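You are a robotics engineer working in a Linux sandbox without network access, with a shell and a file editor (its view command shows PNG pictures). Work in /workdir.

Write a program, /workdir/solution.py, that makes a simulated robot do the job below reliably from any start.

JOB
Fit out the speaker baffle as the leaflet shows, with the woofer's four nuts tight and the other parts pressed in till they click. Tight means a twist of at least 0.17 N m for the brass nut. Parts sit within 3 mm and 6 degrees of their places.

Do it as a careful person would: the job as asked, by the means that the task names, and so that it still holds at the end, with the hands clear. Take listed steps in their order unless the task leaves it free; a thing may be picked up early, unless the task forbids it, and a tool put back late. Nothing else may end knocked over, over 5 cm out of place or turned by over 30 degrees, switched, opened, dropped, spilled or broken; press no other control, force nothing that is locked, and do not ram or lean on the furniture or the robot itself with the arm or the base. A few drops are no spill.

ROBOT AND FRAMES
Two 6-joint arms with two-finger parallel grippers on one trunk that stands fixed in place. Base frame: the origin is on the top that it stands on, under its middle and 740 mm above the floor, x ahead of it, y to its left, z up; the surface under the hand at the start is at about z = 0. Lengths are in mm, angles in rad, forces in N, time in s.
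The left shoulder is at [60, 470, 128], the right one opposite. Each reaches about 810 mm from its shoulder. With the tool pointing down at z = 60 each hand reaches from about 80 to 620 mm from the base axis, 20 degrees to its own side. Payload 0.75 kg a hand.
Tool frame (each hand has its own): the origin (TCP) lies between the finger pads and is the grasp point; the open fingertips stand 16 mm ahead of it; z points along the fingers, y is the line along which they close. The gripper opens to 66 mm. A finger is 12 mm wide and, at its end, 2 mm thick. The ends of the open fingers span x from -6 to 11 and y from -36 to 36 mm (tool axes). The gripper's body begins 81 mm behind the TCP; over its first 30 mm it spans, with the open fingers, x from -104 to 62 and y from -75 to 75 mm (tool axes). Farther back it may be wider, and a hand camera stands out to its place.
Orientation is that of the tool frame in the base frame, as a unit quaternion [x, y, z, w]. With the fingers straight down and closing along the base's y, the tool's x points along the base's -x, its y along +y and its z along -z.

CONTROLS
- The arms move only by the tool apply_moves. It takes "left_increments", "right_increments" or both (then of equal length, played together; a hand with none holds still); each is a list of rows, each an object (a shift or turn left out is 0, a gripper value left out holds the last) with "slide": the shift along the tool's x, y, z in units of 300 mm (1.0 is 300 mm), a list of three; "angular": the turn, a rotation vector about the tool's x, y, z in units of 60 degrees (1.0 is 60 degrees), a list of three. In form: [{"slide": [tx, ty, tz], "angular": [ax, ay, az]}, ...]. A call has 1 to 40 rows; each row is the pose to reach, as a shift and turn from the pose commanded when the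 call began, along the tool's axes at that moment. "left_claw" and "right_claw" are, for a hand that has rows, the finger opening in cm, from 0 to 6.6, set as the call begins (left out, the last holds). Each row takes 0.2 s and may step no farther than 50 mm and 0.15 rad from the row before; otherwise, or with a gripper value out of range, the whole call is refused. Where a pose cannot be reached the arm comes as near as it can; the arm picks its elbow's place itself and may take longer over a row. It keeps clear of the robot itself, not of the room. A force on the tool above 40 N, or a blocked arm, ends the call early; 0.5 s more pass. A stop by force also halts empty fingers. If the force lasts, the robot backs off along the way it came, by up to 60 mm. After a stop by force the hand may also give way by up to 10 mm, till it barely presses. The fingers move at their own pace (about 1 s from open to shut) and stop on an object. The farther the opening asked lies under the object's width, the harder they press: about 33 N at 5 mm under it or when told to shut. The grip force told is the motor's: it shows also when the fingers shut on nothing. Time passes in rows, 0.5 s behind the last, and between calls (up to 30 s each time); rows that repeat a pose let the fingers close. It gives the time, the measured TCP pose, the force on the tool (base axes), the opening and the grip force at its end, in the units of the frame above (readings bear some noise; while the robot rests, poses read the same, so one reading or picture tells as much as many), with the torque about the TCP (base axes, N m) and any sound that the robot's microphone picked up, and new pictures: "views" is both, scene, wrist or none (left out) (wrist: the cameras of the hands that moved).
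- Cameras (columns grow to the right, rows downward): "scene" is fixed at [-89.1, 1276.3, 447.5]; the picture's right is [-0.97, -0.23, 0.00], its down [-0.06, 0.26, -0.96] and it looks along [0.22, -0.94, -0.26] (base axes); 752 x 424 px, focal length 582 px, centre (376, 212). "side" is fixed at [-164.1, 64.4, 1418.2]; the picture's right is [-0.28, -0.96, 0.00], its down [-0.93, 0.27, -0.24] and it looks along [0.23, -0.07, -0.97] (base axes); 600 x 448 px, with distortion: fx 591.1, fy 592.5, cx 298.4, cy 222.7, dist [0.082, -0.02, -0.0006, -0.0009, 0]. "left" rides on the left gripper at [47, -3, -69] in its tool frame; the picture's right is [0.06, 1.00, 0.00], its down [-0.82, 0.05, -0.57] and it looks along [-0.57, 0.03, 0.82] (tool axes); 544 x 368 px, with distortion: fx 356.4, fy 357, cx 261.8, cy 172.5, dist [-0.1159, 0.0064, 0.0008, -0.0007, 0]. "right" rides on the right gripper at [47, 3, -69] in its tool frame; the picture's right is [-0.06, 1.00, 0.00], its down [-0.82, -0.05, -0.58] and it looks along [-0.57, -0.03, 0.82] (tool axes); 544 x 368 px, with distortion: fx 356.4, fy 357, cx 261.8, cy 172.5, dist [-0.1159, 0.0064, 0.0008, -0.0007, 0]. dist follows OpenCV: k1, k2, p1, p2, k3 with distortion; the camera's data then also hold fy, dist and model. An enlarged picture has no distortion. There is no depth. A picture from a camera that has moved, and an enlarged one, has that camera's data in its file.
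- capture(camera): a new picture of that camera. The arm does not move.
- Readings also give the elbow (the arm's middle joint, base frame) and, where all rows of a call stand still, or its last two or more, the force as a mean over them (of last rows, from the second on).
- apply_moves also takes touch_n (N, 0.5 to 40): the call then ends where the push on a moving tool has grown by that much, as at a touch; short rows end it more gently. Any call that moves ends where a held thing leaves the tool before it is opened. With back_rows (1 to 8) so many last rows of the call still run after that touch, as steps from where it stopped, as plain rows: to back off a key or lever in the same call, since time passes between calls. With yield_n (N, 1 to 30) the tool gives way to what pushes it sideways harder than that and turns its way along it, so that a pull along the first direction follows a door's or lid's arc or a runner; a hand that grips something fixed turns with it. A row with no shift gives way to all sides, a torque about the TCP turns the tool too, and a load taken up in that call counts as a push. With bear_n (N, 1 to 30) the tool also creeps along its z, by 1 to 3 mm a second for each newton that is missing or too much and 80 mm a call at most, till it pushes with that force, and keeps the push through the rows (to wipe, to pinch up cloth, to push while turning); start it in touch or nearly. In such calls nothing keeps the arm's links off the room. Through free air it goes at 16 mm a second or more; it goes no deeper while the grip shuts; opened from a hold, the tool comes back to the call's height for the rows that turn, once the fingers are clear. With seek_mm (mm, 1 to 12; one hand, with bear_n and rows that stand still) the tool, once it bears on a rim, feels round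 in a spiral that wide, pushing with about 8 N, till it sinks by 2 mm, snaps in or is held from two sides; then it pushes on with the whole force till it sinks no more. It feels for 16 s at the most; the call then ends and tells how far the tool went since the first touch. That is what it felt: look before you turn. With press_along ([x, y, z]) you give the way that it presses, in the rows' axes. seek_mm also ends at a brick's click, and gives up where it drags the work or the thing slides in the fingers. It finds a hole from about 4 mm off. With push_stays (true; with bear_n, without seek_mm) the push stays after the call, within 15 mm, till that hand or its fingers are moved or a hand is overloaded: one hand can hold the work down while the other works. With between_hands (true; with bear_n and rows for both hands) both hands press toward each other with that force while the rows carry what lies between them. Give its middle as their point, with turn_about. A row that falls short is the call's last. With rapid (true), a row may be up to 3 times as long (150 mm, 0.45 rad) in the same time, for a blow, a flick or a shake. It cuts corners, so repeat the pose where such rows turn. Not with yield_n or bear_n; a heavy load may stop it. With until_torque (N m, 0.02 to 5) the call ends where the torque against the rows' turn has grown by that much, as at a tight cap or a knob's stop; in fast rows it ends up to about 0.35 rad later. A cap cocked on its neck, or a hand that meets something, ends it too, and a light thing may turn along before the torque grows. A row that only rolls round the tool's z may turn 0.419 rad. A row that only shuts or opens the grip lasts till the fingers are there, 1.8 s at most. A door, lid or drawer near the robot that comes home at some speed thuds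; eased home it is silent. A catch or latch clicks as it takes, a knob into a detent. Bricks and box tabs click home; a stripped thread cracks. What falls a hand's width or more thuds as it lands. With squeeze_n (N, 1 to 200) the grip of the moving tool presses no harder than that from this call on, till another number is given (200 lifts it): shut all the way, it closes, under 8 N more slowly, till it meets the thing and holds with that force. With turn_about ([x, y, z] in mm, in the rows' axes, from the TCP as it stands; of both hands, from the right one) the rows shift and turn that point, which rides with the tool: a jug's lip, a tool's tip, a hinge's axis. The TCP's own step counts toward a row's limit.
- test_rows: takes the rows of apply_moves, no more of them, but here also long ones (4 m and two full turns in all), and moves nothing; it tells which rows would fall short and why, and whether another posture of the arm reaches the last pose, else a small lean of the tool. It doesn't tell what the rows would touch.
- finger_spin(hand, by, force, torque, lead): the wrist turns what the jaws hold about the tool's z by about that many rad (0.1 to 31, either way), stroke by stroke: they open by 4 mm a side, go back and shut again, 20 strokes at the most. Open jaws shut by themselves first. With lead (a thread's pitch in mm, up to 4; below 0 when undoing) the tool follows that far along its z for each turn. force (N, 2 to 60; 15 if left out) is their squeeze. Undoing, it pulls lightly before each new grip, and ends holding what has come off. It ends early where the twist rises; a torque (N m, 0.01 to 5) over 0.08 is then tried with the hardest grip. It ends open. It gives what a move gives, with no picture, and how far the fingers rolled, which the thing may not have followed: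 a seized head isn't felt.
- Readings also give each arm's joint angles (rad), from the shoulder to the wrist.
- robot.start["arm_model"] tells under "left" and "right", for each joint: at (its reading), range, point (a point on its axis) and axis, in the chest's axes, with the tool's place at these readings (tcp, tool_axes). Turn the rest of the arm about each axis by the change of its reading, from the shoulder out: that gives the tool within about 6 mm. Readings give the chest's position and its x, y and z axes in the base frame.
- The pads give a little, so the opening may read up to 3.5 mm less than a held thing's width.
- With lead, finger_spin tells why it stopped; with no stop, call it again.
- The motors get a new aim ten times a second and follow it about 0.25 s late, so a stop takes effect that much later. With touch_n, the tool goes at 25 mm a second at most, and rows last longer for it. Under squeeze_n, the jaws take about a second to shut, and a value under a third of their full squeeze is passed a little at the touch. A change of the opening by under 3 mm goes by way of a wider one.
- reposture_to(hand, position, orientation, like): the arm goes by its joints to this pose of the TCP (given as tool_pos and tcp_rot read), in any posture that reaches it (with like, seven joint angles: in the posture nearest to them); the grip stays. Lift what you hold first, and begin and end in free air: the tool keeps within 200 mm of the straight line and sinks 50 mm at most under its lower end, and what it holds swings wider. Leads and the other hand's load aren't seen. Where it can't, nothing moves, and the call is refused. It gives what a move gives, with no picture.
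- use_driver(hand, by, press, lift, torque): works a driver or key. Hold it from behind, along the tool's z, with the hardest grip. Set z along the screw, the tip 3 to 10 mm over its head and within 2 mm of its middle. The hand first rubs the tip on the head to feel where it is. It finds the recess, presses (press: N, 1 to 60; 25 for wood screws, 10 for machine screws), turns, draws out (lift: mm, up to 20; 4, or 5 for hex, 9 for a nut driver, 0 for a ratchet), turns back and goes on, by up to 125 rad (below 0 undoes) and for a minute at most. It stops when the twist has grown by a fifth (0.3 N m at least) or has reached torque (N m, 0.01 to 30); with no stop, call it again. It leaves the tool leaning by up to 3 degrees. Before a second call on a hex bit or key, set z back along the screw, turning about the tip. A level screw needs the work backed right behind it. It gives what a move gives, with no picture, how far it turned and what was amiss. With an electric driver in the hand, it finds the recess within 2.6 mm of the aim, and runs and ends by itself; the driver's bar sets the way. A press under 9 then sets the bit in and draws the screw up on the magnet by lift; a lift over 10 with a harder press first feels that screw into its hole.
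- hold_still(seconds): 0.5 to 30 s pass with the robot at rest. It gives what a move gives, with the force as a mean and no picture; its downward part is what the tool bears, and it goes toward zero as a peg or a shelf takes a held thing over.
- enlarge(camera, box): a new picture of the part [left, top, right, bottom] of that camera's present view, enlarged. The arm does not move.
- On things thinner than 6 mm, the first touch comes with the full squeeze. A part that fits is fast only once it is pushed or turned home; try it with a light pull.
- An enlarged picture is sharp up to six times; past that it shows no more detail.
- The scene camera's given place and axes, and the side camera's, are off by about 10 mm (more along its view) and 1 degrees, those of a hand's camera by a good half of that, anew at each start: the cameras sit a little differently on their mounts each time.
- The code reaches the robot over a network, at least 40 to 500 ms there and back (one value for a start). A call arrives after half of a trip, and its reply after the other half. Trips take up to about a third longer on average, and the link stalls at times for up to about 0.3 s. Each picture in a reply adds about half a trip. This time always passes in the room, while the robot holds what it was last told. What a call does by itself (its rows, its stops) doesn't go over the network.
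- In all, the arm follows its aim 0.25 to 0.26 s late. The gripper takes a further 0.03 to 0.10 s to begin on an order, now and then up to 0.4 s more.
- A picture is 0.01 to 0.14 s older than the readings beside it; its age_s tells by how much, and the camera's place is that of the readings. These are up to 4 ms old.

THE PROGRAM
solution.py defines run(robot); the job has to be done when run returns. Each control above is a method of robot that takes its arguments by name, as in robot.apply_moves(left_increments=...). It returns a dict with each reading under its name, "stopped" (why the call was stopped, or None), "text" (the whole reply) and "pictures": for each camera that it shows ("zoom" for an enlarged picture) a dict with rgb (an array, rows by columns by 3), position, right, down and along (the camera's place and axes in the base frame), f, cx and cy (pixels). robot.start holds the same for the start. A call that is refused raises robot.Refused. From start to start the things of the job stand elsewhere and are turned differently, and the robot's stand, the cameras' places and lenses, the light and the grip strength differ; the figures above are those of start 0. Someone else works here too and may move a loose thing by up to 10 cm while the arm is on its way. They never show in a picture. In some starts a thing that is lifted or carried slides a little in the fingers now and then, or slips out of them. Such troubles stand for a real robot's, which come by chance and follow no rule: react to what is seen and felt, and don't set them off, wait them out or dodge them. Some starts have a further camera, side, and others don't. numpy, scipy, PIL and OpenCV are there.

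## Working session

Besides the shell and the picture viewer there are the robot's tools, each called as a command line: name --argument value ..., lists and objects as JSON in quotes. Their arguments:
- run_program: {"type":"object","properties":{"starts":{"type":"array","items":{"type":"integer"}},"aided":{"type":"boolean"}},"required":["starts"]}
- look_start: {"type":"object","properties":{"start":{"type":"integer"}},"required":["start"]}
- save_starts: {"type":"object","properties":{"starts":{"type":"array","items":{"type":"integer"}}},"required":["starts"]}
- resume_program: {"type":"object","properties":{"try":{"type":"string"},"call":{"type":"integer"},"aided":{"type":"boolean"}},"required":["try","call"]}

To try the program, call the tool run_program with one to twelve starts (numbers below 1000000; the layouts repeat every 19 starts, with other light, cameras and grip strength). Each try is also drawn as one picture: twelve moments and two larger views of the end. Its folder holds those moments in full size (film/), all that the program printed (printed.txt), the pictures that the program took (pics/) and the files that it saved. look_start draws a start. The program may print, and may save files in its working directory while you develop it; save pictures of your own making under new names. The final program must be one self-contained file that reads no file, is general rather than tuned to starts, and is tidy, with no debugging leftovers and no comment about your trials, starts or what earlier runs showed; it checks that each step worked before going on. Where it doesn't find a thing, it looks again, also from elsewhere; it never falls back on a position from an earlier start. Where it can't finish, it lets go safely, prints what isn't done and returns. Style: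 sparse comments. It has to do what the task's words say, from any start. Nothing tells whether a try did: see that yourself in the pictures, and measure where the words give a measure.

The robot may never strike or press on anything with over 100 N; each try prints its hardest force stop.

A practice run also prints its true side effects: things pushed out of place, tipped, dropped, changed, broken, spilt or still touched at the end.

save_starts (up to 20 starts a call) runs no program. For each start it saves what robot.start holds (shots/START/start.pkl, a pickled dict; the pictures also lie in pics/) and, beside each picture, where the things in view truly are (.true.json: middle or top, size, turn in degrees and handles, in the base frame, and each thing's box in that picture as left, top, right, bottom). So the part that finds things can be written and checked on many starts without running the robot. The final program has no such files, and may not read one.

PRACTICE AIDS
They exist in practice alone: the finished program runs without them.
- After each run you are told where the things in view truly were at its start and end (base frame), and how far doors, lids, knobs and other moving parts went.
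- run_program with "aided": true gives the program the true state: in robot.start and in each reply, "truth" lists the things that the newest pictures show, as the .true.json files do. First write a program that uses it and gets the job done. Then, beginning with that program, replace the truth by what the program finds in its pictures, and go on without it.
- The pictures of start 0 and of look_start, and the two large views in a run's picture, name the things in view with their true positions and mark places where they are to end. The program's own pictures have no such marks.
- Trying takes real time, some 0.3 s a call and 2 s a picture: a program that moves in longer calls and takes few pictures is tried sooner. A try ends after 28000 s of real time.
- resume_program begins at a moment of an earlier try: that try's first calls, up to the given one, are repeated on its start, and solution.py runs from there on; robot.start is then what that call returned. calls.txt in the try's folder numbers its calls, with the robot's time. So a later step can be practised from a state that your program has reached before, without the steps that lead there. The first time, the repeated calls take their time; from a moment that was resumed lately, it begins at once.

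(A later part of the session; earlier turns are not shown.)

```bash
cd /workdir; cat src/l_job.py src/j_scout.py
```

```text
class Job:
    """Works through the leaflet's steps."""

    def __init__(self, robot):
        arms = [Arm(robot, side) for side in ('left', 'right')]
        self.bench = Bench(arms)
        self.hands = Hands(arms, self.bench)
        self.scout = Scout(self.hands)
        self.porter = Porter(self.scout, Planner(self.bench, arms))
        self.fitter = Fitter(self.porter)
        self.placed, self.done, self.unheard = {}, set(), 0
        self.heights = itertools.cycle([(300, 260), (400, 350), (340,)])

    def persist(self, tries, step, *args):
        for tries_left in range(tries - 1, -1, -1):
            try:
                return step(*args)
            except Setback as setback:
                log('SETBACK', setback, now(), last_text())
                self.porter.recover()
                if isinstance(setback, Astray):
                    self.scout.find_baffle_again()
                if not tries_left:
                    raise

    def place(self, slot):
        """Takes a part to its slot, by way of other places if need be."""
        if not self.bench.loose(slot.kind):
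            self.scout.find_rest(next(self.heights))
        target = self.bench.carrier(slot).pose @ slot.place.p
        part = min(self.bench.loose(slot.kind), key=lambda part: norm(part.middle - target), default=None)
        if not part:
            raise Setback('the %s was not found' % slot.kind.name)
        part.tries += 1
        if part.tries > 4:
            self.scout.find_again(part)
            raise Setback('the %s was not taken' % slot.kind.name)
        for _ in range(4):
            plan, share = self.porter.prepare(part, slot)
            if plan.final and part.kind in BULKY:
                self.fitter.preview(slot, plan)
            self.porter.pick(part, plan, share)
            if plan.final:
                return self.fit(slot, part, plan)
            self.porter.set_down(plan)
            part.moves += 1
        raise Setback('the %s cannot be brought to its place' % slot.kind.name)

    def fit(self, slot, part, plan):
        clicks = self.fitter.clicks
        self.fitter.insert(slot, plan)
        with contextlib.suppress(Astray):
            self.fitter.review(plan.arm, slot, part, sure=self.fitter.clicks > clicks)
        return part

    def clipped(self):
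        return [slot for slot, part in self.placed.items() if part.seat and slot.kind not in UNCLIPPED]

    def clicks_missing(self):
        return max(len(self.clipped()) - self.fitter.clicks, 0)

    def secure(self):
        """Presses parts again if they lean or while a click is missing: first the latest and what carries it, then the others."""
        slots = self.clipped()[::-1]
        for slot in (slots[:1] + [slot for slot in slots[1:] if slot.kind is CROSSOVER]) * 2 + slots[1:]:
            part = self.placed[slot]
            if part.seat and (part.askew or self.clicks_missing() > self.unheard):
                with contextlib.suppress(Setback):
                    self.persist(1, self.fitter.press, slot, part)
        self.unheard = self.clicks_missing()

    def step(self, slot):
        if slot not in self.placed or not self.placed[slot].seat:
            self.placed.pop(slot, None)
            self.done.discard(slot)
            self.placed[slot] = self.place(slot)
        if slot.kind is NUT:
            self.fitter.screw(slot, self.placed[slot])
        self.secure()
        self.done.add(slot)
        log('DONE', slot.kind.name, 'clicks', self.fitter.clicks, now())

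    def undone(self):
        return [slot for slot in STEPS if slot not in self.done or not self.placed[slot].seat]

    def work(self):
        self.persist(3, self.scout.survey)
        if self.scout.missing():
            self.scout.find_rest(next(self.heights))
        log('surveyed', now(), 'missing', [kind.name for kind in self.scout.missing()], survey_report(self))
        for _ in range(len(STEPS) + 4):
            if self.undone():
                self.persist(12, self.step, self.undone()[0])
            elif self.unheard:
                self.unheard = 0
                self.secure()

    def stand_clear(self):
        for arm in list(self.hands.out):
            with contextlib.suppress(Setback):
                self.persist(2, self.hands.park, arm)


def run(robot):
    job = Job(robot)
    try:
        job.work()
    except Setback as setback:
        print('Stopped, because %s.' % setback)
    job.stand_clear()
    if job.undone():
        print('Not done: %s.' % ', '.join(slot.kind.name for slot in job.undone()))
    elif job.clicks_missing():
        print('All parts are in, but not all were heard to click.')
    else:
        print('The baffle is fitted out.')


def distinct(poses, count, angle=0.3):
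    """The first few poses that are turned unlike each other."""
    chosen = []
    for pose in poses:
        if len(chosen) < count and all(norm(pose.minus(other)[3:]) > angle for other in chosen):
            chosen.append(pose)
    return chosen


class Mosaic:
    """Views of the bench laid over each other, without the things that are known."""

    CELL, HALF = 3, 210

    def __init__(self, views, bench):
        self.views, self.centre = views, bench.board.pose.p + UP * 22
        steps = np.arange(-self.HALF, self.HALF + 1) * self.CELL
        self.grid = self.centre + np.stack(np.broadcast_arrays(steps, steps[:, None], 0), -1)
        self.allowed = bench.holds(self.grid.reshape(-1, 3)).reshape(self.grid.shape[:2])
        self.layers, self.masks = [], []
        for view in views:
            colours, seen = view.plan(np.log(view.rgb.astype(np.float32) + 12), self.centre, self.HALF, self.CELL)
            slant = np.linalg.norm((self.grid - view.pose.p)[..., :2], axis=2) / (view.pose.p[2] - 22)
            seen = cv2.erode(np.float32(seen & (slant < 1.2) & self.allowed), np.ones((3, 3)))
            free = np.dstack([seen] * 3)
            usual = cv2.blur(colours * free, (45, 45)) / (cv2.blur(free, (45, 45)) + 1e-4)
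            gx, gy = cv2.Sobel(colours, -1, 1, 0) / 8, cv2.Sobel(colours, -1, 0, 1) / 8
            scale = (gx * gx + gy * gy).sum(2) + 0.015
            layer = np.dstack([colours - usual, (gy * gy - gx * gx).sum(2) / scale, -2 * (gx * gy).sum(2) / scale, seen])
            self.layers.append((seen > 0, (layer * np.exp(-2 * slant ** 2)[..., None])[seen > 0].astype(np.float16)))
            self.masks.append(np.uint8(seen))
        for x, y, r, z0, z1 in bench.fixtures.rods:
            self.hide(np.vstack([vec(x, y, z) + COMPASS * (r + 5) for z in (z0, min(z1, 170))]))
        for box in bench.tubs.blocks:
            self.hide(bench.board.pose @ np.array(list(itertools.product(*zip(box[:3], box[3:])))))
        self.hide(bench.leaflet.pose @ np.array([(x, -4, z) for x in (-214, 214) for z in (0, 200)]))

    def hide(self, points):
        for view, mask in zip(self.views, self.masks):
            hull = cv2.convexHull((cast(points, view.pose.p, self.centre) / self.CELL + self.HALF).round().astype(np.int32))
            cv2.fillConvexPoly(mask, hull, 0)
            cv2.polylines(mask, [hull], True, 0, 3)

    def leads(self, kind):
        """Places that have that kind's colour and outline; the likeliest first."""
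        total = np.zeros((*self.allowed.shape, 6), np.float32)
        for (seen, layer), mask in zip(self.layers, self.masks):
            total[seen] += layer * mask[seen][:, None]
        mean = total[..., :5] / (total[..., 5:] + 0.1)
        size, ridges, score = kind.size / self.CELL, cv2.GaussianBlur(mean[..., 3:], (0, 0), 0.6), 0
        for R in attitudes(kind):
            stencil = stencil_of(kind.rough, resting(kind, R, 0, 0, 0), vec(1, 2, 3000), UP * 22, round(size * 1.3) + 2, self.CELL)
            score = np.maximum(score, sum(cv2.filter2D(ridges[..., i], -1, stencil[..., i]) for i in (0, 1)) / -stencil[..., 2].sum())
        score *= np.clip(cv2.GaussianBlur(mean[..., :3] @ np.float32(kind.tint), (0, 0), size * 0.3) + 0.4, 0, 1) * self.allowed
        peaks = np.argwhere((score == cv2.dilate(score, np.ones((round(size + 5) | 1,) * 2))) & (score > 0.02))
        return sorted(((self.grid[y, x], score[y, x] * 0.15) for y, x in peaks), key=lambda lead: -lead[1])


class Scout:
    """Finds the things on the bench with the hands' cameras."""

    FACE = np.array([(x, y, PANEL) for x in range(-150, 151, 20) for y in range(-85, 86, 17) if math.hypot(x + 82, y) > 56])
    PLAINEST_FIRST = (WOOFER, CROSSOVER, LARGE_COIL, SMALL_COIL, TWEETER, NUT, LARGE_CAPACITOR, RESISTOR, SMALL_CAPACITOR, PORT)

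    def __init__(self, hands):
        self.hands, self.arms, self.bench = hands, hands.arms, hands.bench
        self.false_leads, self.dropped = [], False

    def spot_baffle(self, view, near=None):
        """The baffle's pose as this view shows it, or None."""
        centre = (near @ (UP * PANEL)) if near else view.ground(view.centre - (0, 50), BOARD_TOP + PANEL)[0]
        yaws = near.yaw + np.arange(-9, 10, 3) * DEG if near else np.arange(0, 360, 4) * DEG
        poses = slide([view], BAFFLE, [flat(*centre[:2], BOARD_TOP, yaw) for yaw in yaws], centre, 120 if near else 260, 4)
        fits = [view.fit(self.bench.assembly, pose, (16, 10, 6, 4, 3), trust_of(25, 4)) for pose in poses[:4]]
        fit = max(fits, key=merit)
        red, green, blue = view.colours(fit.pose @ self.FACE).T
        tan = (red - blue > 0.4) & (red > green) & (red - green < 0.55)
        return fit if fit.share > 0.55 and fit.count > 160 and tan.sum() > max(15, len(tan) / 4) else None

    def find_baffle(self):
        shots = [Shot(arm, arm.q, arm.picture()) for arm in self.arms]
        strip = np.array(list(itertools.product(range(160, 441, 20), range(-400, 401, 20), [BOARD_TOP + PANEL])))
        for heights in ((380, 330), (300,), ()):
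            fits = [fit for arm, q, picture in shots if (fit := self.spot_baffle(arm.view(picture, q)))]
            if fits:
                pose = max(fits, key=merit).pose
                self.bench.baffle = Thing(BAFFLE, flat(*pose.p[:2], BOARD_TOP, pose.yaw))
                self.bench.lay_board(flat(*pose.p[:2], 0, -math.pi / 2))
                return
            if heights:
                shots = [shot for arm, tools in self.hands.coverage(strip, 1, heights).items() for shot in self.hands.shoot(arm, tools)]
        raise Setback('the baffle was not found')

    def find_baffle_again(self):
        baffle = self.bench.baffle
        for arm in sorted(self.arms, key=lambda arm: arm not in self.hands.out):
            for tool in self.hands.circle(arm, baffle.pose @ (UP * PANEL)):
                for _, q, picture in self.hands.shoot(arm, [tool]):
                    view = arm.view(picture, q)
                    if fit := self.spot_baffle(view, baffle.pose) or self.spot_baffle(view):
                        x, y, _ = view.ground(view.pixels(fit.pose.p), BOARD_TOP)[0]
                        log(' baffle again', vec(x, y, BOARD_TOP) - baffle.pose.p, fit.share, fit.count, truth(baffle))
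                        self.bench.move_baffle(fit.pose)
                        if self.bench.overhang() <= 15:
                            self.bench.move_baffle(flat(x, y, BOARD_TOP, fit.pose.yaw))
                        return

    def place_of(self, thing, views, reach):
        """The pose of the board or the leaflet, from a guess."""
        poses = [thing.pose.nudged(vec(0, 0, 0, 0, 0, turn * DEG)) for turn in np.arange(-12, 12.1, 1.5)]
        pose = slide(views, thing.kind, poses, thing.pose.p + UP * 6, reach, 4)[0]
        others = [(BAFFLE.shape, self.bench.baffle.pose)]
        for spans in ((10, 6), (5, 4)):
            fits = [view.fit(thing.kind.alone, pose, spans, trust_of((4, 4, 1), (0.1, 0.1, 0.5)), others) for view in views]
            pose = consensus(pose, fits, trust_of((5, 5, 0.001), (0.001, 0.001, 1)))
        log(thing.kind.name, pose.p, pose.yaw / DEG, sum(fit.share * fit.count for fit in fits) / sum(fit.count for fit in fits))
        return pose if sum((fit.share - 0.45) * fit.count for fit in fits) > 0 else thing.pose

    def match(self, views, kind, point):
        """The part of that kind that best explains the views near a point, and how well."""
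        cage = point + COMPASS * (kind.size * 0.7 + 8)
        views = sorted(views, key=lambda view: norm((view.pose.p - point) * (1.6, 1.6, 1)) / (view.sees(view.pixels(cage)).mean() + 0.01) ** 2)
        views = [view for view in views[:3] if view.sees(view.pixels(cage)).mean() > 0.6]
        if not views:
            return None, 0
        poses = [resting(kind, R, *point[:2], self.bench.ground(point)) for R in attitudes(kind) if R[2, 2] > -0.5]
        poses = slide(views, kind, poses, poses[0] @ (UP * kind.height / 2), 14 + kind.size / 2, 1.5 if kind.size < 40 else 2.5)
        best, others = (None, 0, -math.inf), self.bench.screens(point, [])
        for pose in distinct(poses, 7):
            fits = [view.fit([(kind.rough, Pose())], pose, (6, 4, 3), trust_of(4, 4), others) for view in views]
            share = sum(fit.share * fit.count for fit in fits) / max(sum(fit.count for fit in fits), 1)
            total = sum(merit(fit) for fit in fits)
            if total > best[2] and not all(view.discoloured(kind, fit.pose) for view, fit in zip(views, fits)):
                best = Thing(kind, consensus(pose, fits, trust_of((9, 9, 0.5), (0.3, 0.3, 5)))), share, total
        return best[:2]

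    def recognise(self, view, part, reach):
        """The fit of a part near where it is thought to be: flat on any side, across a ledge, or perched on the baffle."""
        kind, middle = part.kind, part.middle
        heights = self.bench.ground(middle + COMPASS * (kind.size + 6))
        turns = list(attitudes(kind, 2.5)) if kind.size < 40 else [spin(UP * (part.pose.yaw + turn * DEG)) for turn in range(-6, 7, 3)]
        families = [([resting(kind, R, *middle[:2], ground) for R in turns], 0.7, 0.4, 1.0) for ground in set(heights)]
        if np.ptp(heights):
            ledge = unit(np.cross(heights @ COMPASS, UP))
            families.append(([resting(kind, spin(ledge * lean * DEG) @ R, *middle[:2], heights.min())
                              for R in turns if R[2, 2] > -0.5 or self.dropped for lean in range(12 if kind.size < 25 else 6, 37, 6)], 0.7, 3, 0.9))
        if heights[-1] > BOARD_TOP:
            families += [([resting(kind, spin(way * lean * DEG) @ part.pose.R @ flip, *middle[:2], heights[-1] + up)
                           for way in COMPASS for lean in (10, 22, 34)], 3, 4, 0.8) for up in (1, 8, 15) for flip in (np.eye(3), DOWN)]
        others, rated = self.bench.screens(middle, [part]), []
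        for poses, rise, play, odds in families:
            for pose in distinct(slide([view], kind, poses, middle, reach, max(0.8, kind.size / 40)), 10, 0.3 if odds == 1 else 0.08):
                fit = view.fit(kind.alone, pose, (12, 8, 5, 4), trust_of((6, 6, rise), (play, play, 8)), others)
                sunk = -BOARD.shape.distance(self.bench.board.pose.inv() @ fit.pose @ kind.shape.points).min()
                rating = merit(fit, 0.5 if kind is RESISTOR else 0.33)
                rated.append((rating * odds * (1 if pose.tilt < 1 else 0.85) * (1 if sunk < 3 else 0.5), fit))
        fit = max(rated, key=lambda r: r[0])[1]
        log(' recognise', kind.name, 'moved', Thing(kind, fit.pose).middle - middle, 'foot', fit.pose.p, 'tilt', fit.pose.tilt / DEG, fit.share, fit.count)
        draw(view, [(kind.alone, fit.pose, others)], 'see' + kind.name)
        return fit

    def missing(self):
        wanted = [slot.kind for slot in STEPS]
        for part in self.bench.parts:
            wanted.remove(part.kind)
        return wanted

    def identify(self, views, kinds, wary=False):
        """Adds the parts of these kinds that the views show."""
        bench, mosaic = self.bench, Mosaic(views, self.bench)
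        for thing in bench.parts + [bench.baffle]:
            if not self.dropped or thing.kind not in (BAFFLE, CROSSOVER):
                mosaic.hide(thing.pose @ thing.kind.shape.points)
        for kind in [kind for kind in self.PLAINEST_FIRST if kind in kinds]:
            found = []
            for point, score in mosaic.leads(kind)[:kinds.count(kind) + (2 if kind.size > 40 else 6 if kind is PORT else 4)]:
                part, share = self.match(views, kind, point)
                if part and share > 0.38:
                    x, y, _ = bench.board.pose.inv() @ part.middle
                    on_label = x < -260 and abs(y + 113) < kind.size + 4 and (kind is RESISTOR or part.pose.tilt > 1)
                    misled = sum(other is kind and norm(place - part.middle) < 20 for other, place in self.false_leads)
                    rating = share + 1.5 * score - 0.35 * on_label
                    if rating > (0.7 + 0.25 * misled if wary else 0.6):
                        found.append((rating - 0.25 * misled, part))
            log(' candidates', kind.name, [(round(float(m), 2), p.middle.round().tolist(), round(p.pose.tilt / DEG)) for m, p in sorted(found, key=lambda f: -f[0])][:kinds.count(kind) + 2])
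            for _, part in sorted(found, key=lambda f: -f[0]):
                gaps = [other.kind.shape.distance(other.pose.inv() @ part.middle[None])[0] for other in bench.parts + [bench.baffle]]
                if min(gaps) > 3 and kind in self.missing():
                    bench.parts.append(part)
                    mosaic.hide(part.pose @ kind.shape.points)

    def sweep(self, points, heights):
        poses = self.hands.coverage(points, 2, heights)
        arms = sorted(self.arms, key=lambda arm: arm not in self.hands.out)
        return [arm.view(picture, q) for arm in arms for _, q, picture in self.hands.shoot(arm, poses[arm])]

    def find_again(self, part):
        """Forgets a part that is not where it should be, and looks around that place."""
        self.bench.parts.remove(part)
        self.false_leads.append((part.kind, part.middle))
        area = self.bench.area(14)
        near = area[np.linalg.norm((area - part.middle)[:, :2], axis=1) < 125]
        if len(near) and (views := self.sweep(near, (300, 340))):
            self.identify(views, [part.kind], wary=True)

    def find_rest(self, heights):
        """Looks over the whole bench anew."""
        views = self.sweep(self.bench.area(20), heights)
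        self.bench.parts = self.bench.fitted
        self.identify(views, self.missing())

    def survey(self):
        """Calibrates the arms on the baffle and finds the things."""
        self.find_baffle()
        baffle, shots, sights = self.bench.baffle, [], []
        for arm, tools in self.hands.coverage(self.bench.area(20), 2, (380, 320)).items():
            own = self.hands.shoot(arm, tools + self.hands.circle(arm, baffle.pose @ vec(-10, 0, PANEL)))
            arm.find_fingers([shot.picture for shot in own] + [arm.lens])
            for _, q, picture in own:
                view = arm.view(picture, q)
                if view.sees(view.pixels(baffle.pose @ self.FACE)).mean() > 0.35 and (fit := self.spot_baffle(view, baffle.pose)):
                    sights.append(sight_of(arm, q, view, fit))
            shots += own
        log('sights', [s.arm.side[0] for s in sights], 'shots', [s.arm.side[0] for s in shots])
        if any(sum(sight.arm is arm for sight in sights) < 2 for arm in self.arms):
            raise Setback('the baffle was seen too seldom')
        baffle.pose = calibrate(self.arms, sights, baffle.pose)
        views = [arm.view(picture, q) for arm, q, picture in shots]
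        self.bench.lay_board(self.place_of(self.bench.board, views, 140))
        self.bench.leaflet.pose = self.place_of(self.bench.leaflet, views, 80)
        self.identify(views, self.missing())
```

```bash
cd /workdir; cat src/f_arm.py src/g_bench.py
```

```text
TIP, OPEN, TRUNK = 15.7, 66.0, (-10, 0)
DOWN = np.diag([-1.0, 1.0, -1.0])
HOUSING = [(-60, -112), (-72, -108), (-85, -105), (-95, -100), (-106, -95), (-112, -106), (-118, -118), (-85, -140)]
BODY = np.array([(x, y, z) for x, z in HOUSING for y in range(-24, 25, 12)]
                + [(x, y, z) for x, z in ((50, -72), (62, -85), (50, -98)) for y in (-12, 0, 12)]
                + [(x, y, -81) for x in range(-35, 30, 16) for y in range(-75, 76, 15)]
                + [(x, y, -105) for x in (-35, 0, 28) for y in (-75, -40, 0, 40, 75)], float)


class Setback(Exception):
    """A step went wrong and is to be tried anew."""


class Astray(Setback):
    """The baffle is not where it was."""


def aim(yaw, lean=0.0):
    """A tool orientation: a lean above zero lifts the camera's side."""
    return spin(UP * yaw) @ DOWN @ spin(EY * lean)


def finger_points(opening, side, depths, margin=0.0):
    return np.array([(x, side * y, TIP + margin - d) for d in depths
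                     for x in (-1 - 0.37 * d - margin, 3, 8.8 + 0.2 * d + margin)
                     for y in (opening / 2 + 0.06 * d - margin, opening / 2 + 1.9 + 0.44 * d + margin)])


@functools.cache
def gripper_points(opening):
    depths = (0, 4, 9, 15, 22, 30, 40, 52, 65)
    return np.vstack([finger_points(opening, -1, depths), finger_points(opening, 1, depths), BODY])


def finger_shape(opening):
    shape = Shape()
    for side in (-1, 1):
        y = opening / 2 - 0.1
        near, far, outer = vec(8.8, y, TIP), vec(-1, y, TIP), vec(8.8, y + 1.9, TIP)
        for a, b in ((near, far), (far, far + vec(-13, 3.5, -35)), (outer, outer + vec(4.4, 9.7, -22))):
            shape.line((a + (b - a) * 0.1) * (1, side, 1), (a + (b - a) * 0.9) * (1, side, 1), 1.2)
    return shape


def increments(poses):
    return [{'slide': (pose.p / 300).tolist(), 'angular': (rotvec_of(pose.R) / (60 * DEG)).tolist()} for pose in poses]


class Arm:
    """Moves one arm by its true, calibrated tool pose."""

    SLACK = vec(2.3, 14.5, 7.3, 1.7, 3.2, 2) * 1e-3
    STIFFNESS = vec(100, 250, 250, 30, 60, 10) * 1e3
    # Errors: base shift (3), joint offsets (6), sag of elbow and wrist, camera shift (3) and turn (3).
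    TYPICAL = np.r_[np.zeros(9), 0.1 * DEG, 0.15 * DEG, np.zeros(6)]
    SPREAD = np.r_[1, 1, 1.5, vec(1, 0.5, 0.6, 2, 2, 2.5, 0.08, 0.25) * DEG, 5, 5, 6, np.full(3, 0.4 * DEG)]

    def __init__(self, robot, side):
        self.robot, self.side = robot, side
        self.linkage = Linkage(robot.start['arm_model'][side], vec(*robot.start['chest position']))
        self.errors, self.prior, self.trust = self.TYPICAL.copy(), self.TYPICAL.copy(), np.diag(self.SPREAD ** -2)
        self.lag, self.load, self.held, self.barred = np.zeros(6), None, None, []
        self.snaps = self.pops = 0
        self.read(robot.start)
        self.lens = picture = robot.start['pictures'][side]
        axes = Rotation.from_matrix(np.column_stack([picture['right'], picture['down'], picture['along']]))
        self.mount = self.linkage.forward(self.q).inv() @ Pose(axes.as_matrix(), picture['position'])

    def read(self, reply):
        self.q = np.array(reply[self.side + '_joint angles'])[Linkage.JOINTS] * self.linkage.signs
        finer = self.linkage.inverse(Pose(self.linkage.forward(self.q).R, reply[self.side + '_tool_pos']))
        if finer is not None and np.abs(finer - self.q).max() < 0.01:
            self.q = finer
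        self.opening, self.force = reply[self.side + '_grip_width'], vec(*reply[self.side + '_contact_force'])

    def bend(self, q, errors):
        elbow, wrist, axes, tool = self.linkage.links(q)
        hand = (wrist + tool.p) / 2
        moments = [np.cross(0.4 * (wrist - elbow) + hand - elbow, -UP), np.cross(hand - wrist, -UP)]
        torques = 9.81e-3 * vec(0, 0, moments[0] @ axes[2], moments[1] @ axes[3], moments[1] @ axes[4], 0)
        return errors[3:9] + torques * errors[[9, 9, 9, 10, 10, 10]]

    def tool_at(self, q, errors=None):
        errors = self.errors if errors is None else errors
        return self.linkage.forward(q + self.bend(q, errors)).shifted(errors[:3])

    def camera_at(self, q, errors=None):
        errors = self.errors if errors is None else errors
        return self.tool_at(q, errors) @ self.mount.nudged(errors[11:])

    @property
    def tool(self):
        return self.tool_at(self.q)

    @property
    def eye(self):
        return self.mount.nudged(self.errors[11:])

    @property
    def berth(self):
        """The room to keep on the way; it is slight under a part that could roll off if it fell."""
        return 26 if self.load and self.load.kind in BULKY else 15

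    def solve(self, tool, margin=0.0):
        q = self.linkage.inverse(tool.shifted(-self.errors[:3]), margin)
        return None if q is None else q - self.bend(q, self.errors)

    def reaches(self, tool):
        """Whether the arm gets there with some play left, and clear of itself."""
        if any(norm(tool.minus(other) * (1, 1, 1, 100, 100, 100)) < 35 for other in self.barred):
            return False
        tool = tool.shifted(-self.errors[:3])
        q = self.linkage.inverse(tool, 0.1)
        if q is None or q[4] < 0.25 or q[2] - self.linkage.crank < 0.25 or abs(q[3]) > 1.5:
            return False
        elbow, wrist, _, _ = self.linkage.links(q)
        if np.linalg.norm(np.linspace(elbow, wrist, 12)[:, :2] - TRUNK, axis=1).min() < 55:
            return False
        points = tool @ BODY
        for a, b in ((self.linkage.shoulder, elbow), (elbow, wrist)):
            nearest = a + np.outer(np.clip((points - a) @ (b - a) / norm(b - a) ** 2, 0, 1), b - a)
            if np.linalg.norm(points - nearest, axis=1).min() < 55:
                return False
        return True

    def span(self, points):
        """How far out from the shoulder the points lie."""
        return np.linalg.norm((points - self.linkage.shoulder)[..., :2], axis=-1)

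    def overload(self, tool, part):
        """By how much the shoulder reaches out too far to lift the part; only the woofer weighs enough."""
        lever = self.span(tool.p - 0.73 * self.linkage.hand * tool.axis)
        return lever - 520 if part and part.kind is WOOFER else -math.inf

    def call(self, control, **args):
        try:
            reply = getattr(self.robot, control)(**args)
        except self.robot.Refused as refusal:
            log('REFUSED', refusal)
            raise Setback(str(refusal)) from None
        heard = reply.get('heard') or ''
        self.snaps, self.pops = self.snaps + heard.count('snap'), self.pops + heard.count('pop')
        return reply

    def rows(self, poses, claw=None, turn=0.145, **args):
        """Moves through poses given from the commanded one, in steps that the robot takes."""
        rows = []
        for a, b in zip([Pose()] + poses, poses):
            step = b.minus(a)
            n = math.ceil(max(norm(step[:3]) / 48, norm(step[3:]) / turn, 1))
            rows += [a.nudged(step * i / n) for i in range(1, n + 1)]
        args[self.side + '_increments'] = increments(rows)
        if claw is not None:
            args[self.side + '_claw'] = min(claw, OPEN) / 10
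        reply = self.call('apply_moves', **args)
        self.read(reply)
        return reply

    def relative(self, aims):
        """The poses of these joint aims, seen from the commanded one; lag is how far that lies beyond the readings."""
        back = self.linkage.forward(self.q + self.lag).inv()
        return [back @ self.linkage.forward(q) for q in aims]

    def admits(self, tool):
        """Asks the robot whether it lets the hand come that near to its base, and a little nearer."""
        tool = tool.shifted(unit((self.linkage.shoulder - tool.p) * (1, 1, 0)) * 3)
        way = [self.solve(tool.shifted(UP * up - tool.axis * back)) for up, back in ((50, 40), (0, 40), (0, 0))]
        if any(q is None for q in way):
            return False
        way = [self.q + (way[0] - self.q) * s for s in (0.25, 0.5, 0.75)] + way
        return 'short' not in self.call('test_rows', **{self.side + '_increments': increments(self.relative(way))})['text']

    def command(self, aims, **args):
        reply = self.rows(self.relative(aims), **args)
        self.lag = aims[-1] - self.q
        if reply['stopped'] or 'out of reach' in reply['text']:
            self.lag = np.zeros(6)
        return reply

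    def play(self, path, rest=0, bear=None, **args):
        """Runs through joint readings, leading each joint by its dead band; in touch, it bears down with that force more."""
        start, q, lag, aims = self.q, self.q, np.clip(self.lag, -self.SLACK, self.SLACK), []
        for goal in path:
            moves = np.abs(goal - q) > 0.0008
            lag, q = np.where(moves, np.sign(goal - q) * self.SLACK, lag), np.where(moves, goal, q)
            aims.append(q + lag + self.strain(UP * (bear or 0)))
        reply = self.command(aims + aims[-1:] * rest, **args)
        if reply['stopped']:
            raise Setback('the %s hand was stopped' % self.side)
        if 'out of reach' in reply['text']:
            if norm(self.tool.p - self.tool_at(q).p) > 4:
                raise Setback('the %s hand fell short' % self.side)
        elif bear is None:
            self.lag = np.where(np.abs(self.q - start) > 0.0025, lag, np.clip(self.lag, -self.SLACK, self.SLACK))

    def joints(self, tool):
        q = self.solve(tool)
        if q is None:
            raise Setback('the %s hand cannot reach there' % self.side)
        return q

    def route(self, start, goal, stride):
        """Joint readings along a straight line."""
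        step = goal.minus(start)
        n = math.ceil(max(norm(step[:3]) / stride, norm(step[3:]) / 0.1, 1))
        return [self.joints(start.nudged(step * i / n)) for i in range(1, n + 1)]

    def follow(self, path, rest=1, **args):
        steps = []
        for a, b in zip([self.q] + path, path):
            step = self.linkage.forward(b).minus(self.linkage.forward(a))
            n = math.ceil(max(norm(step[:3]) / 40, norm(step[3:]) / 0.125, 1))
            steps += [a + (b - a) * i / n for i in range(1, n + 1)]
        for i in range(0, len(steps), 32):
            self.play(steps[i:i + 32], rest if i + 32 >= len(steps) else 0, **args)

    def line(self, goal, stride=20, **args):
        self.follow(self.route(self.tool, goal, stride), **args)

    def settle(self, goal, within=1.2, upright=0.5):
        """Corrects the pose till it is near the goal, and tells how near."""
        for tries_left in range(4, -1, -1):
            miss = goal.minus(self.tool)
            gap = norm(miss[:3] * (1, 1, upright))
            if not tries_left or self.force[2] > 12 or (gap < within and norm(miss[3:]) < 0.012):
                return gap
            self.line(goal, 8)

    def bulk(self):
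        """Points of the gripper and its load, in the tool's frame."""
        if not self.load:
            return gripper_points(OPEN)
        return np.vstack([gripper_points(round(self.opening)), self.held @ self.load.kind.shape.points[::3]])

    def lowest(self, tool):
        return (tool @ self.bulk())[:, 2].min()

    def levelled(self, tool, level):
        """The pose with its lowest point at that level, and drawn in as far as the reach asks."""
        tool = tool.shifted(UP * (level - self.lowest(tool)))
        inward = unit((self.linkage.shoulder - tool.p) * (1, 1, 0))
        for pull in range(0, 120, 5):
            q = self.solve(tool.shifted(inward * pull))
            if q is not None and q[2] - self.linkage.crank > 0.15:
                return tool.shifted(inward * pull)
        return tool

    def raised(self, tool, level):
        return self.levelled(tool, max(level, self.lowest(tool)))

    def arc(self, start, goal, bow, stride):
        """Poses on the way that the joints take, bowed to the side."""
        a, b, aside = self.joints(start), self.joints(goal), unit(np.cross(goal.p - start.p, UP)) * bow

        def way(n):
            return [self.tool_at(a + (b - a) * s).shifted(aside * math.sin(math.pi * s)) for s in np.linspace(0, 1, n + 1)]

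        steps = [after.minus(before) for before, after in itertools.pairwise(way(10))]
        return way(math.ceil(10 * max(max(norm(step[:3]) / stride, norm(step[3:]) / 0.12, 0.1) for step in steps)))

    def roll(self, to, stride, wait, **args):
        """Turns the last joint alone; tells whether the call was stopped."""
        start = self.q + self.lag
        by = to - start[5]
        n = math.ceil(abs(by) / stride)
        reply = self.rows([Pose()] * wait + [Pose(spin(UP * by * i / n)) for i in range(1, n + 1)], turn=0.415, **args)
        self.lag = np.zeros(6) if reply['stopped'] else np.r_[start[:5], to] - self.q
        return reply['stopped'] or ''

    def strain(self, force):
        """How far the joints give under a force on the tool."""
        elbow, wrist, axes, tool = self.linkage.links(self.q + self.bend(self.q, self.errors))
        pivots = np.array([self.linkage.shoulder] * 2 + [elbow] + [wrist] * 3)
        return (np.cross(tool.p - pivots, -force) * axes).sum(1) / self.STIFFNESS

    def push(self, force):
        strain = self.strain(UP * force)
        self.command([self.q + strain + np.clip(strain * 3, -self.SLACK, self.SLACK)] * 2)

    def descend(self, goal, guided):
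        """Creeps down over the goal and yields the force that it meets; it steers till it is at the guided height."""
        self.play([0.7 * self.q + 0.3 * self.joints(goal.shifted(UP * (self.tool.p[2] - goal.p[2] - 9)))])
        friction, met, sunk = [], 0, 0
        for _ in range(50):
            z = self.tool.p[2]
            here, lower = (self.joints(goal.shifted(UP * (z - goal.p[2] - depth))) for depth in (0, 1))
            step, free = 1.5 * (lower - here), z - goal.p[2] > guided and met < 3
            if met > 3:
                # The joints give aslant, so the way that the tool has sunk under their strain is set straight.
                give = self.strain(UP * 3.5)
                step = give + sunk * (lower - here - give / (z - self.tool_at(self.q + give).p[2]))
            if self.command([self.q + self.lag + step + 0.3 * free * (here - self.q)])['stopped']:
                raise Setback('the %s hand was stopped' % self.side)
            if free or not friction:
                friction.append(self.force[2])
            sunk = (z - self.tool.p[2]) * (met > 3)
            met = self.force[2] - min(np.median(friction), 4.5)
            log('  crept', self.tool.p - goal.p, 'met', met, felt(self))
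            yield met
            if self.force[2] > 32:
                return

    def relax(self, **args):
        self.command([self.q + np.clip(self.lag, -self.SLACK, self.SLACK) / 2], **args)

    def feel_in(self):
        """Feels for the hole, then takes off the strain that this may leave."""
        down = -UP @ self.linkage.forward(self.q).R
        if not self.command([self.q + self.lag] * 5, bear_n=9, seek_mm=4, press_along=down.tolist())['stopped']:
            self.lag = self.strain(self.force)
            self.relax()

    def grip(self, opening):
        self.command([self.q + self.lag], claw=opening)

    def view(self, picture, q=None, opening=None):
        q = self.q if q is None else q
        view = View(picture, self.camera_at(q))
        for side in (-1, 1):
            view.cover(self.tool_at(q) @ finger_points(opening or self.opening, side, np.arange(0, 65, 8), 0.8))
        trace(self, view, q)
        return view

    def picture(self):
        return self.call('capture', camera=self.side)['pictures'][self.side]

    def look(self, points=None):
        """A new picture, enlarged to the given points."""
        if points is not None:
            whole = View(self.lens, self.camera_at(self.q))
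            pixels = np.clip(whole.pixels(points), 0, whole.size)
            size = whole.size * np.clip((np.ptp(pixels, axis=0) / whole.size).max(), 0.2, 1)
            if size[0] < 0.7 * whole.size[0]:
                corner = np.clip((pixels.min(0) + pixels.max(0) - size) / 2, 0, whole.size - size)
                reply = self.call('enlarge', camera=self.side, box=np.r_[corner, corner + size].round().astype(int).tolist())
                return self.view(reply['pictures']['zoom'])
        return self.view(self.picture())

    def viewpoint(self, point, R, distance, rise=6 * DEG):
        """The tool pose from which the camera sees the point a little above the fingers."""
        return Pose(R, point - R @ (self.eye @ (vec(0, -math.sin(rise), math.cos(rise)) * distance)))

    def find_fingers(self, pictures):
        """Tells from the open fingers' outline how the camera sits."""
        view = View(dict(self.lens, rgb=np.mean([p['rgb'] for p in pictures], axis=0)), self.mount)
        shape = finger_shape(OPEN)
        shade = cv2.GaussianBlur(np.log(view.rgb.max(2).astype(np.float32) + 8), (0, 0), 2)
        shifts = np.array(list(itertools.product(np.arange(-15, 16, 1.5), np.arange(-12, 13, 1.5), np.arange(-18, 19, 2))))
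        pixels = view.pixels(shape.points)
        across = (view.pixels(shape.points + shape.tangents) - pixels)[:, ::-1] * (1, -1)
        middles = view.pixels(vec(3, 36, TIP - 10) * np.c_[np.ones(len(pixels)), np.sign(shape.points[:, 1]), np.ones(len(pixels))])
        across *= 4 * np.sign(((pixels - middles) * across).sum(1, keepdims=True)) / np.linalg.norm(across, axis=1, keepdims=True)
        pixels = view.pixels(shape.points + shifts[:, None])
        contrast = np.clip(view.sample(shade, pixels + across) - view.sample(shade, pixels - across), -1, 0.7).mean(1)
        trust = trust_of(self.SPREAD[11:14], self.SPREAD[14:] / DEG)
        fit = view.fit([(shape, Pose())], Pose(p=shifts[contrast.argmax()]), (8, 5, 3, 3), trust, prior=Pose())
        lever = np.eye(6)
        lever[:3, 3:] = np.cross(self.mount.p, np.eye(3)).T
        self.prior[11:] = self.errors[11:] = (fit.pose.inv() @ self.mount).minus(self.mount)
        self.trust[11:, 11:] = trust + lever.T @ np.linalg.inv(np.linalg.inv(fit.info + trust) + np.linalg.inv(trust_of(0.4, 0.3))) @ lever


Sight = namedtuple('Sight', 'arm q seen weight')


def sight_of(arm, q, view, fit):
    """A measure of the baffle's pose relative to the camera, for the calibration."""
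    spread = np.linalg.inv(fit.info + trust_of(50, 20)) * 2 + np.linalg.inv(trust_of(0.5, 0.1))
    return Sight(arm, q, view.pose.inv() @ fit.pose, np.linalg.cholesky(np.linalg.inv(spread)).T)


def calibrate(arms, sights, guess):
    """Finds the arms' errors from sights of the resting baffle; gives its pose."""
    roots = [np.linalg.cholesky(arm.trust).T for arm in arms]

    def misfit(x):
        errors = dict(zip(arms, x[3:].reshape(len(arms), -1)))
        place = flat(x[0], x[1], BOARD_TOP, x[2])
        return np.concatenate([root @ (errors[arm] - arm.prior) for arm, root in zip(arms, roots)]
                              + [s.weight @ (s.arm.camera_at(s.q, errors[s.arm]) @ s.seen).minus(place) for s in sights])

    x = np.concatenate([guess.p[:2], [guess.yaw]] + [arm.errors for arm in arms])
    scale = np.concatenate([[5, 5, 0.02]] + [Arm.SPREAD] * len(arms))
    for loss in ('linear', 'soft_l1'):
        x = optimize.least_squares(misfit, x, x_scale=scale, loss=loss, f_scale=2, max_nfev=12).x
    log('misfit', np.abs(misfit(x)).mean(), np.abs(misfit(x)).max())
    if np.abs(misfit(x)).mean() > 3:
        raise Setback('the sights of the baffle disagree')
    for arm, errors in zip(arms, x[3:].reshape(len(arms), -1)):
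        arm.errors = errors
    return flat(x[0], x[1], BOARD_TOP, x[2])


COMPASS = np.array([(math.cos(a), math.sin(a), 0) for a in np.arange(12) * math.pi / 6] + [(0, 0, 0)])


def attitudes(kind, fineness=5):
    """The orientations in which a part comes to rest."""
    step = min(15 * DEG, fineness / kind.size)
    for tilt in kind.rests:
        turns = [0] if tilt % 180 == 0 and not kind.period else np.arange(0, math.pi / 2 if kind is WOOFER else 2 * math.pi, step)
        yield from (spin(UP * turn) @ spin(EX * tilt * DEG) for turn in turns)


def resting(kind, R, x, y, ground):
    """The pose with that orientation whose middle lies over x, y."""
    middle = R[:, 2] * kind.height / 2
    return Pose(R, (x - middle[0], y - middle[1], ground - (kind.shape.points @ R[2]).min()))


def untwisted(kind, pose):
    """The same pose of a round part, with its y axis level."""
    if kind.period:
        return pose
    return Pose(spin(UP * math.atan2(pose.axis[1], pose.axis[0])) @ spin(EY * pose.tilt), pose.p)


class Bench:
    """What is known of the things on the bench."""

    def __init__(self, arms):
        self.parts, self.board, self.baffle, self.leaflet = [], None, None, None
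        self.fixtures, self.guards, self.tubs = Shape().rod(55, 0, 400, TRUNK), Shape(), Shape()
        for arm in arms:
            self.fixtures.rod(100, 0, 9, arm.linkage.shoulder[:2]).rod(65, 0, 170, arm.linkage.shoulder[:2])
            self.guards.rod(116, -50, 85, arm.linkage.shoulder[:2])
        for x in (-493, 493):
            self.tubs.block((92, 168), 0, 84, (x, 205)).block((80, 115), 84, 165, (x, 235))

    @property
    def things(self):
        return self.parts + [thing for thing in (self.baffle, self.board) if thing]

    @property
    def fitted(self):
        return [part for part in self.parts if part.seat]

    @property
    def assembly(self):
        return BAFFLE.alone + [(part.kind.shape, part.seat) for part in self.fitted if part.kind is not NUT]

    def loose(self, kind):
        return [part for part in self.parts if part.kind is kind and not part.seat]

    def carrier(self, slot):
        return next(thing for thing in self.fitted + [self.baffle] if thing.kind is slot.carrier)

    def move_baffle(self, pose):
        self.baffle.pose = pose
        for part in self.fitted:
            part.pose = pose @ part.seat

    def overhang(self):
        """How far the baffle stands out over the board's edge."""
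        return (np.abs(self.board.pose.inv() @ self.baffle.pose @ BAFFLE.shape.points)[:, :2] - BOARD.shape.blocks[0][3:5]).max()

    def rockings(self):
        """The poses that the baffle may take where it has a foot or two off the board."""
        level = flat(*self.baffle.pose.p[:2], BOARD_TOP, self.baffle.pose.yaw)
        ways = [way for way in COMPASS if self.ground(level.p + way * 100) < BOARD_TOP or self.ground(level.p + way * 165) < BOARD_TOP]
        return [level] + [level.nudged(np.r_[0, 0, -sunk, np.cross(UP, way) * 3 * DEG]) for way in ways for sunk in (0, 4)]

    def around(self, point, reach, skip=()):
        return [thing for thing in self.things
                if thing not in skip and norm((thing.middle - point)[:2]) < thing.kind.radius + reach]

    def screens(self, point, skip):
        return [(thing.kind.shape, thing.pose) for thing in self.around(point, 200, [self.board, *skip])]

    def ground(self, points):
        """The height of the surface under each point."""
        plates, height = [(part, BOARD_TOP + PANEL) for part in self.fitted if part.kind in (WOOFER, CROSSOVER)], 0.0
        for thing, foot in [(self.board, 0), (self.baffle, BOARD_TOP)] + plates:
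            box = thing.kind.shape.blocks[0]
            height = np.where((np.abs(thing.pose.inv() @ points)[..., :2] < box[3:5]).all(-1), foot + box[5], height)
        return height

    def lay_board(self, pose):
        """Until it is seen, the leaflet is taken to stand close behind the board."""
        self.board = Thing(BOARD, pose)
        self.leaflet = Thing(LEAFLET, pose @ Pose(spin(EX * -30 * DEG), (0, 150, 2)))

    def leeway(self, points):
        """Each point's gap from the walls, the tubs and the leaflet."""
        if not self.board:
            return np.min([570 - np.abs(points[:, 1]), 430 + 0.57 * points[:, 2] - points[:, 0], points[:, 2] - 150], axis=0)
        local = self.board.pose.inv() @ points
        return np.min([750 - np.abs(local[:, 0]), self.tubs.distance(local),
                       LEAFLET.shape.distance(self.leaflet.pose.inv() @ points) - 3], axis=0)

    def room(self, points, skip=None):
        """The least gap between these points and anything else."""
        gaps = [points[:, 2].min(), self.fixtures.distance(points).min(), self.leeway(points).min()]
        for thing in self.around(points[0], 170, [skip]):
            gaps.append(thing.kind.shape.distance(thing.pose.inv() @ points).min())
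        return min(gaps)

    def pinch(self, tool):
        """How far the gripper reaches into the space that the robot keeps free around its bases."""
        return -self.guards.distance(tool @ gripper_points(OPEN)).min()

    def clearance(self, arm, tool, opening=OPEN, skip=None):
        """The room that the hand has in that pose; below zero where it cannot be there."""
        if not arm.reaches(tool) or self.leeway(arm.linkage.links(arm.solve(tool))[0][None])[0] < 10:
            return -1
        return self.room(tool @ gripper_points(min(opening, OPEN)), skip)

    def holds(self, points):
        """At which of these places a part may lie."""
        points = points * (1, 1, 0) + UP * 12
        x, y, _ = (self.board.pose.inv() @ points).T
        return (np.abs(x) < 600) & (y < 290) & (points[:, 0] > -40) & (self.leeway(points) > 4) & (self.fixtures.distance(points) > 8)

    def area(self, cell):
        grid = self.board.pose @ np.array(list(itertools.product(np.arange(-560, 561, cell), np.arange(-360, 241, cell), [12.0])))
        return grid[self.holds(grid)]

    def spots(self, thing, arm):
        """Free, flat places within the arm's reach where a part can be set down."""
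        size = thing.kind.size
        spots = self.area(20 if size < 40 else 12)
        heights, span = self.ground(spots[:, None] + COMPASS * min(size + 12, 38)), arm.span(spots)
        spots[:, 2] = heights.max(1)
        spots = spots[(np.ptp(heights, axis=1) == 0) & (spots[:, 2] <= BOARD_TOP) & (spots[:, 0] > 90) & (span > 220) & (span < 575)]
        return [spot for spot in spots if self.room(spot + COMPASS * min(size + 25, 60) + UP * 12, thing) > 2]

    def takes(self, thing, pose):
        """Whether a part set down in that pose has room all round."""
        low, high = Thing(thing.kind, pose).bounds(0)[[0, -1]]
        xs, ys = (np.linspace(a, b, math.ceil((b - a) / 20) + 1) for a, b in zip(low[:2], high[:2]))
        return self.room(np.array(list(itertools.product(xs, ys, [low[2] + 12]))), thing) > 8
```

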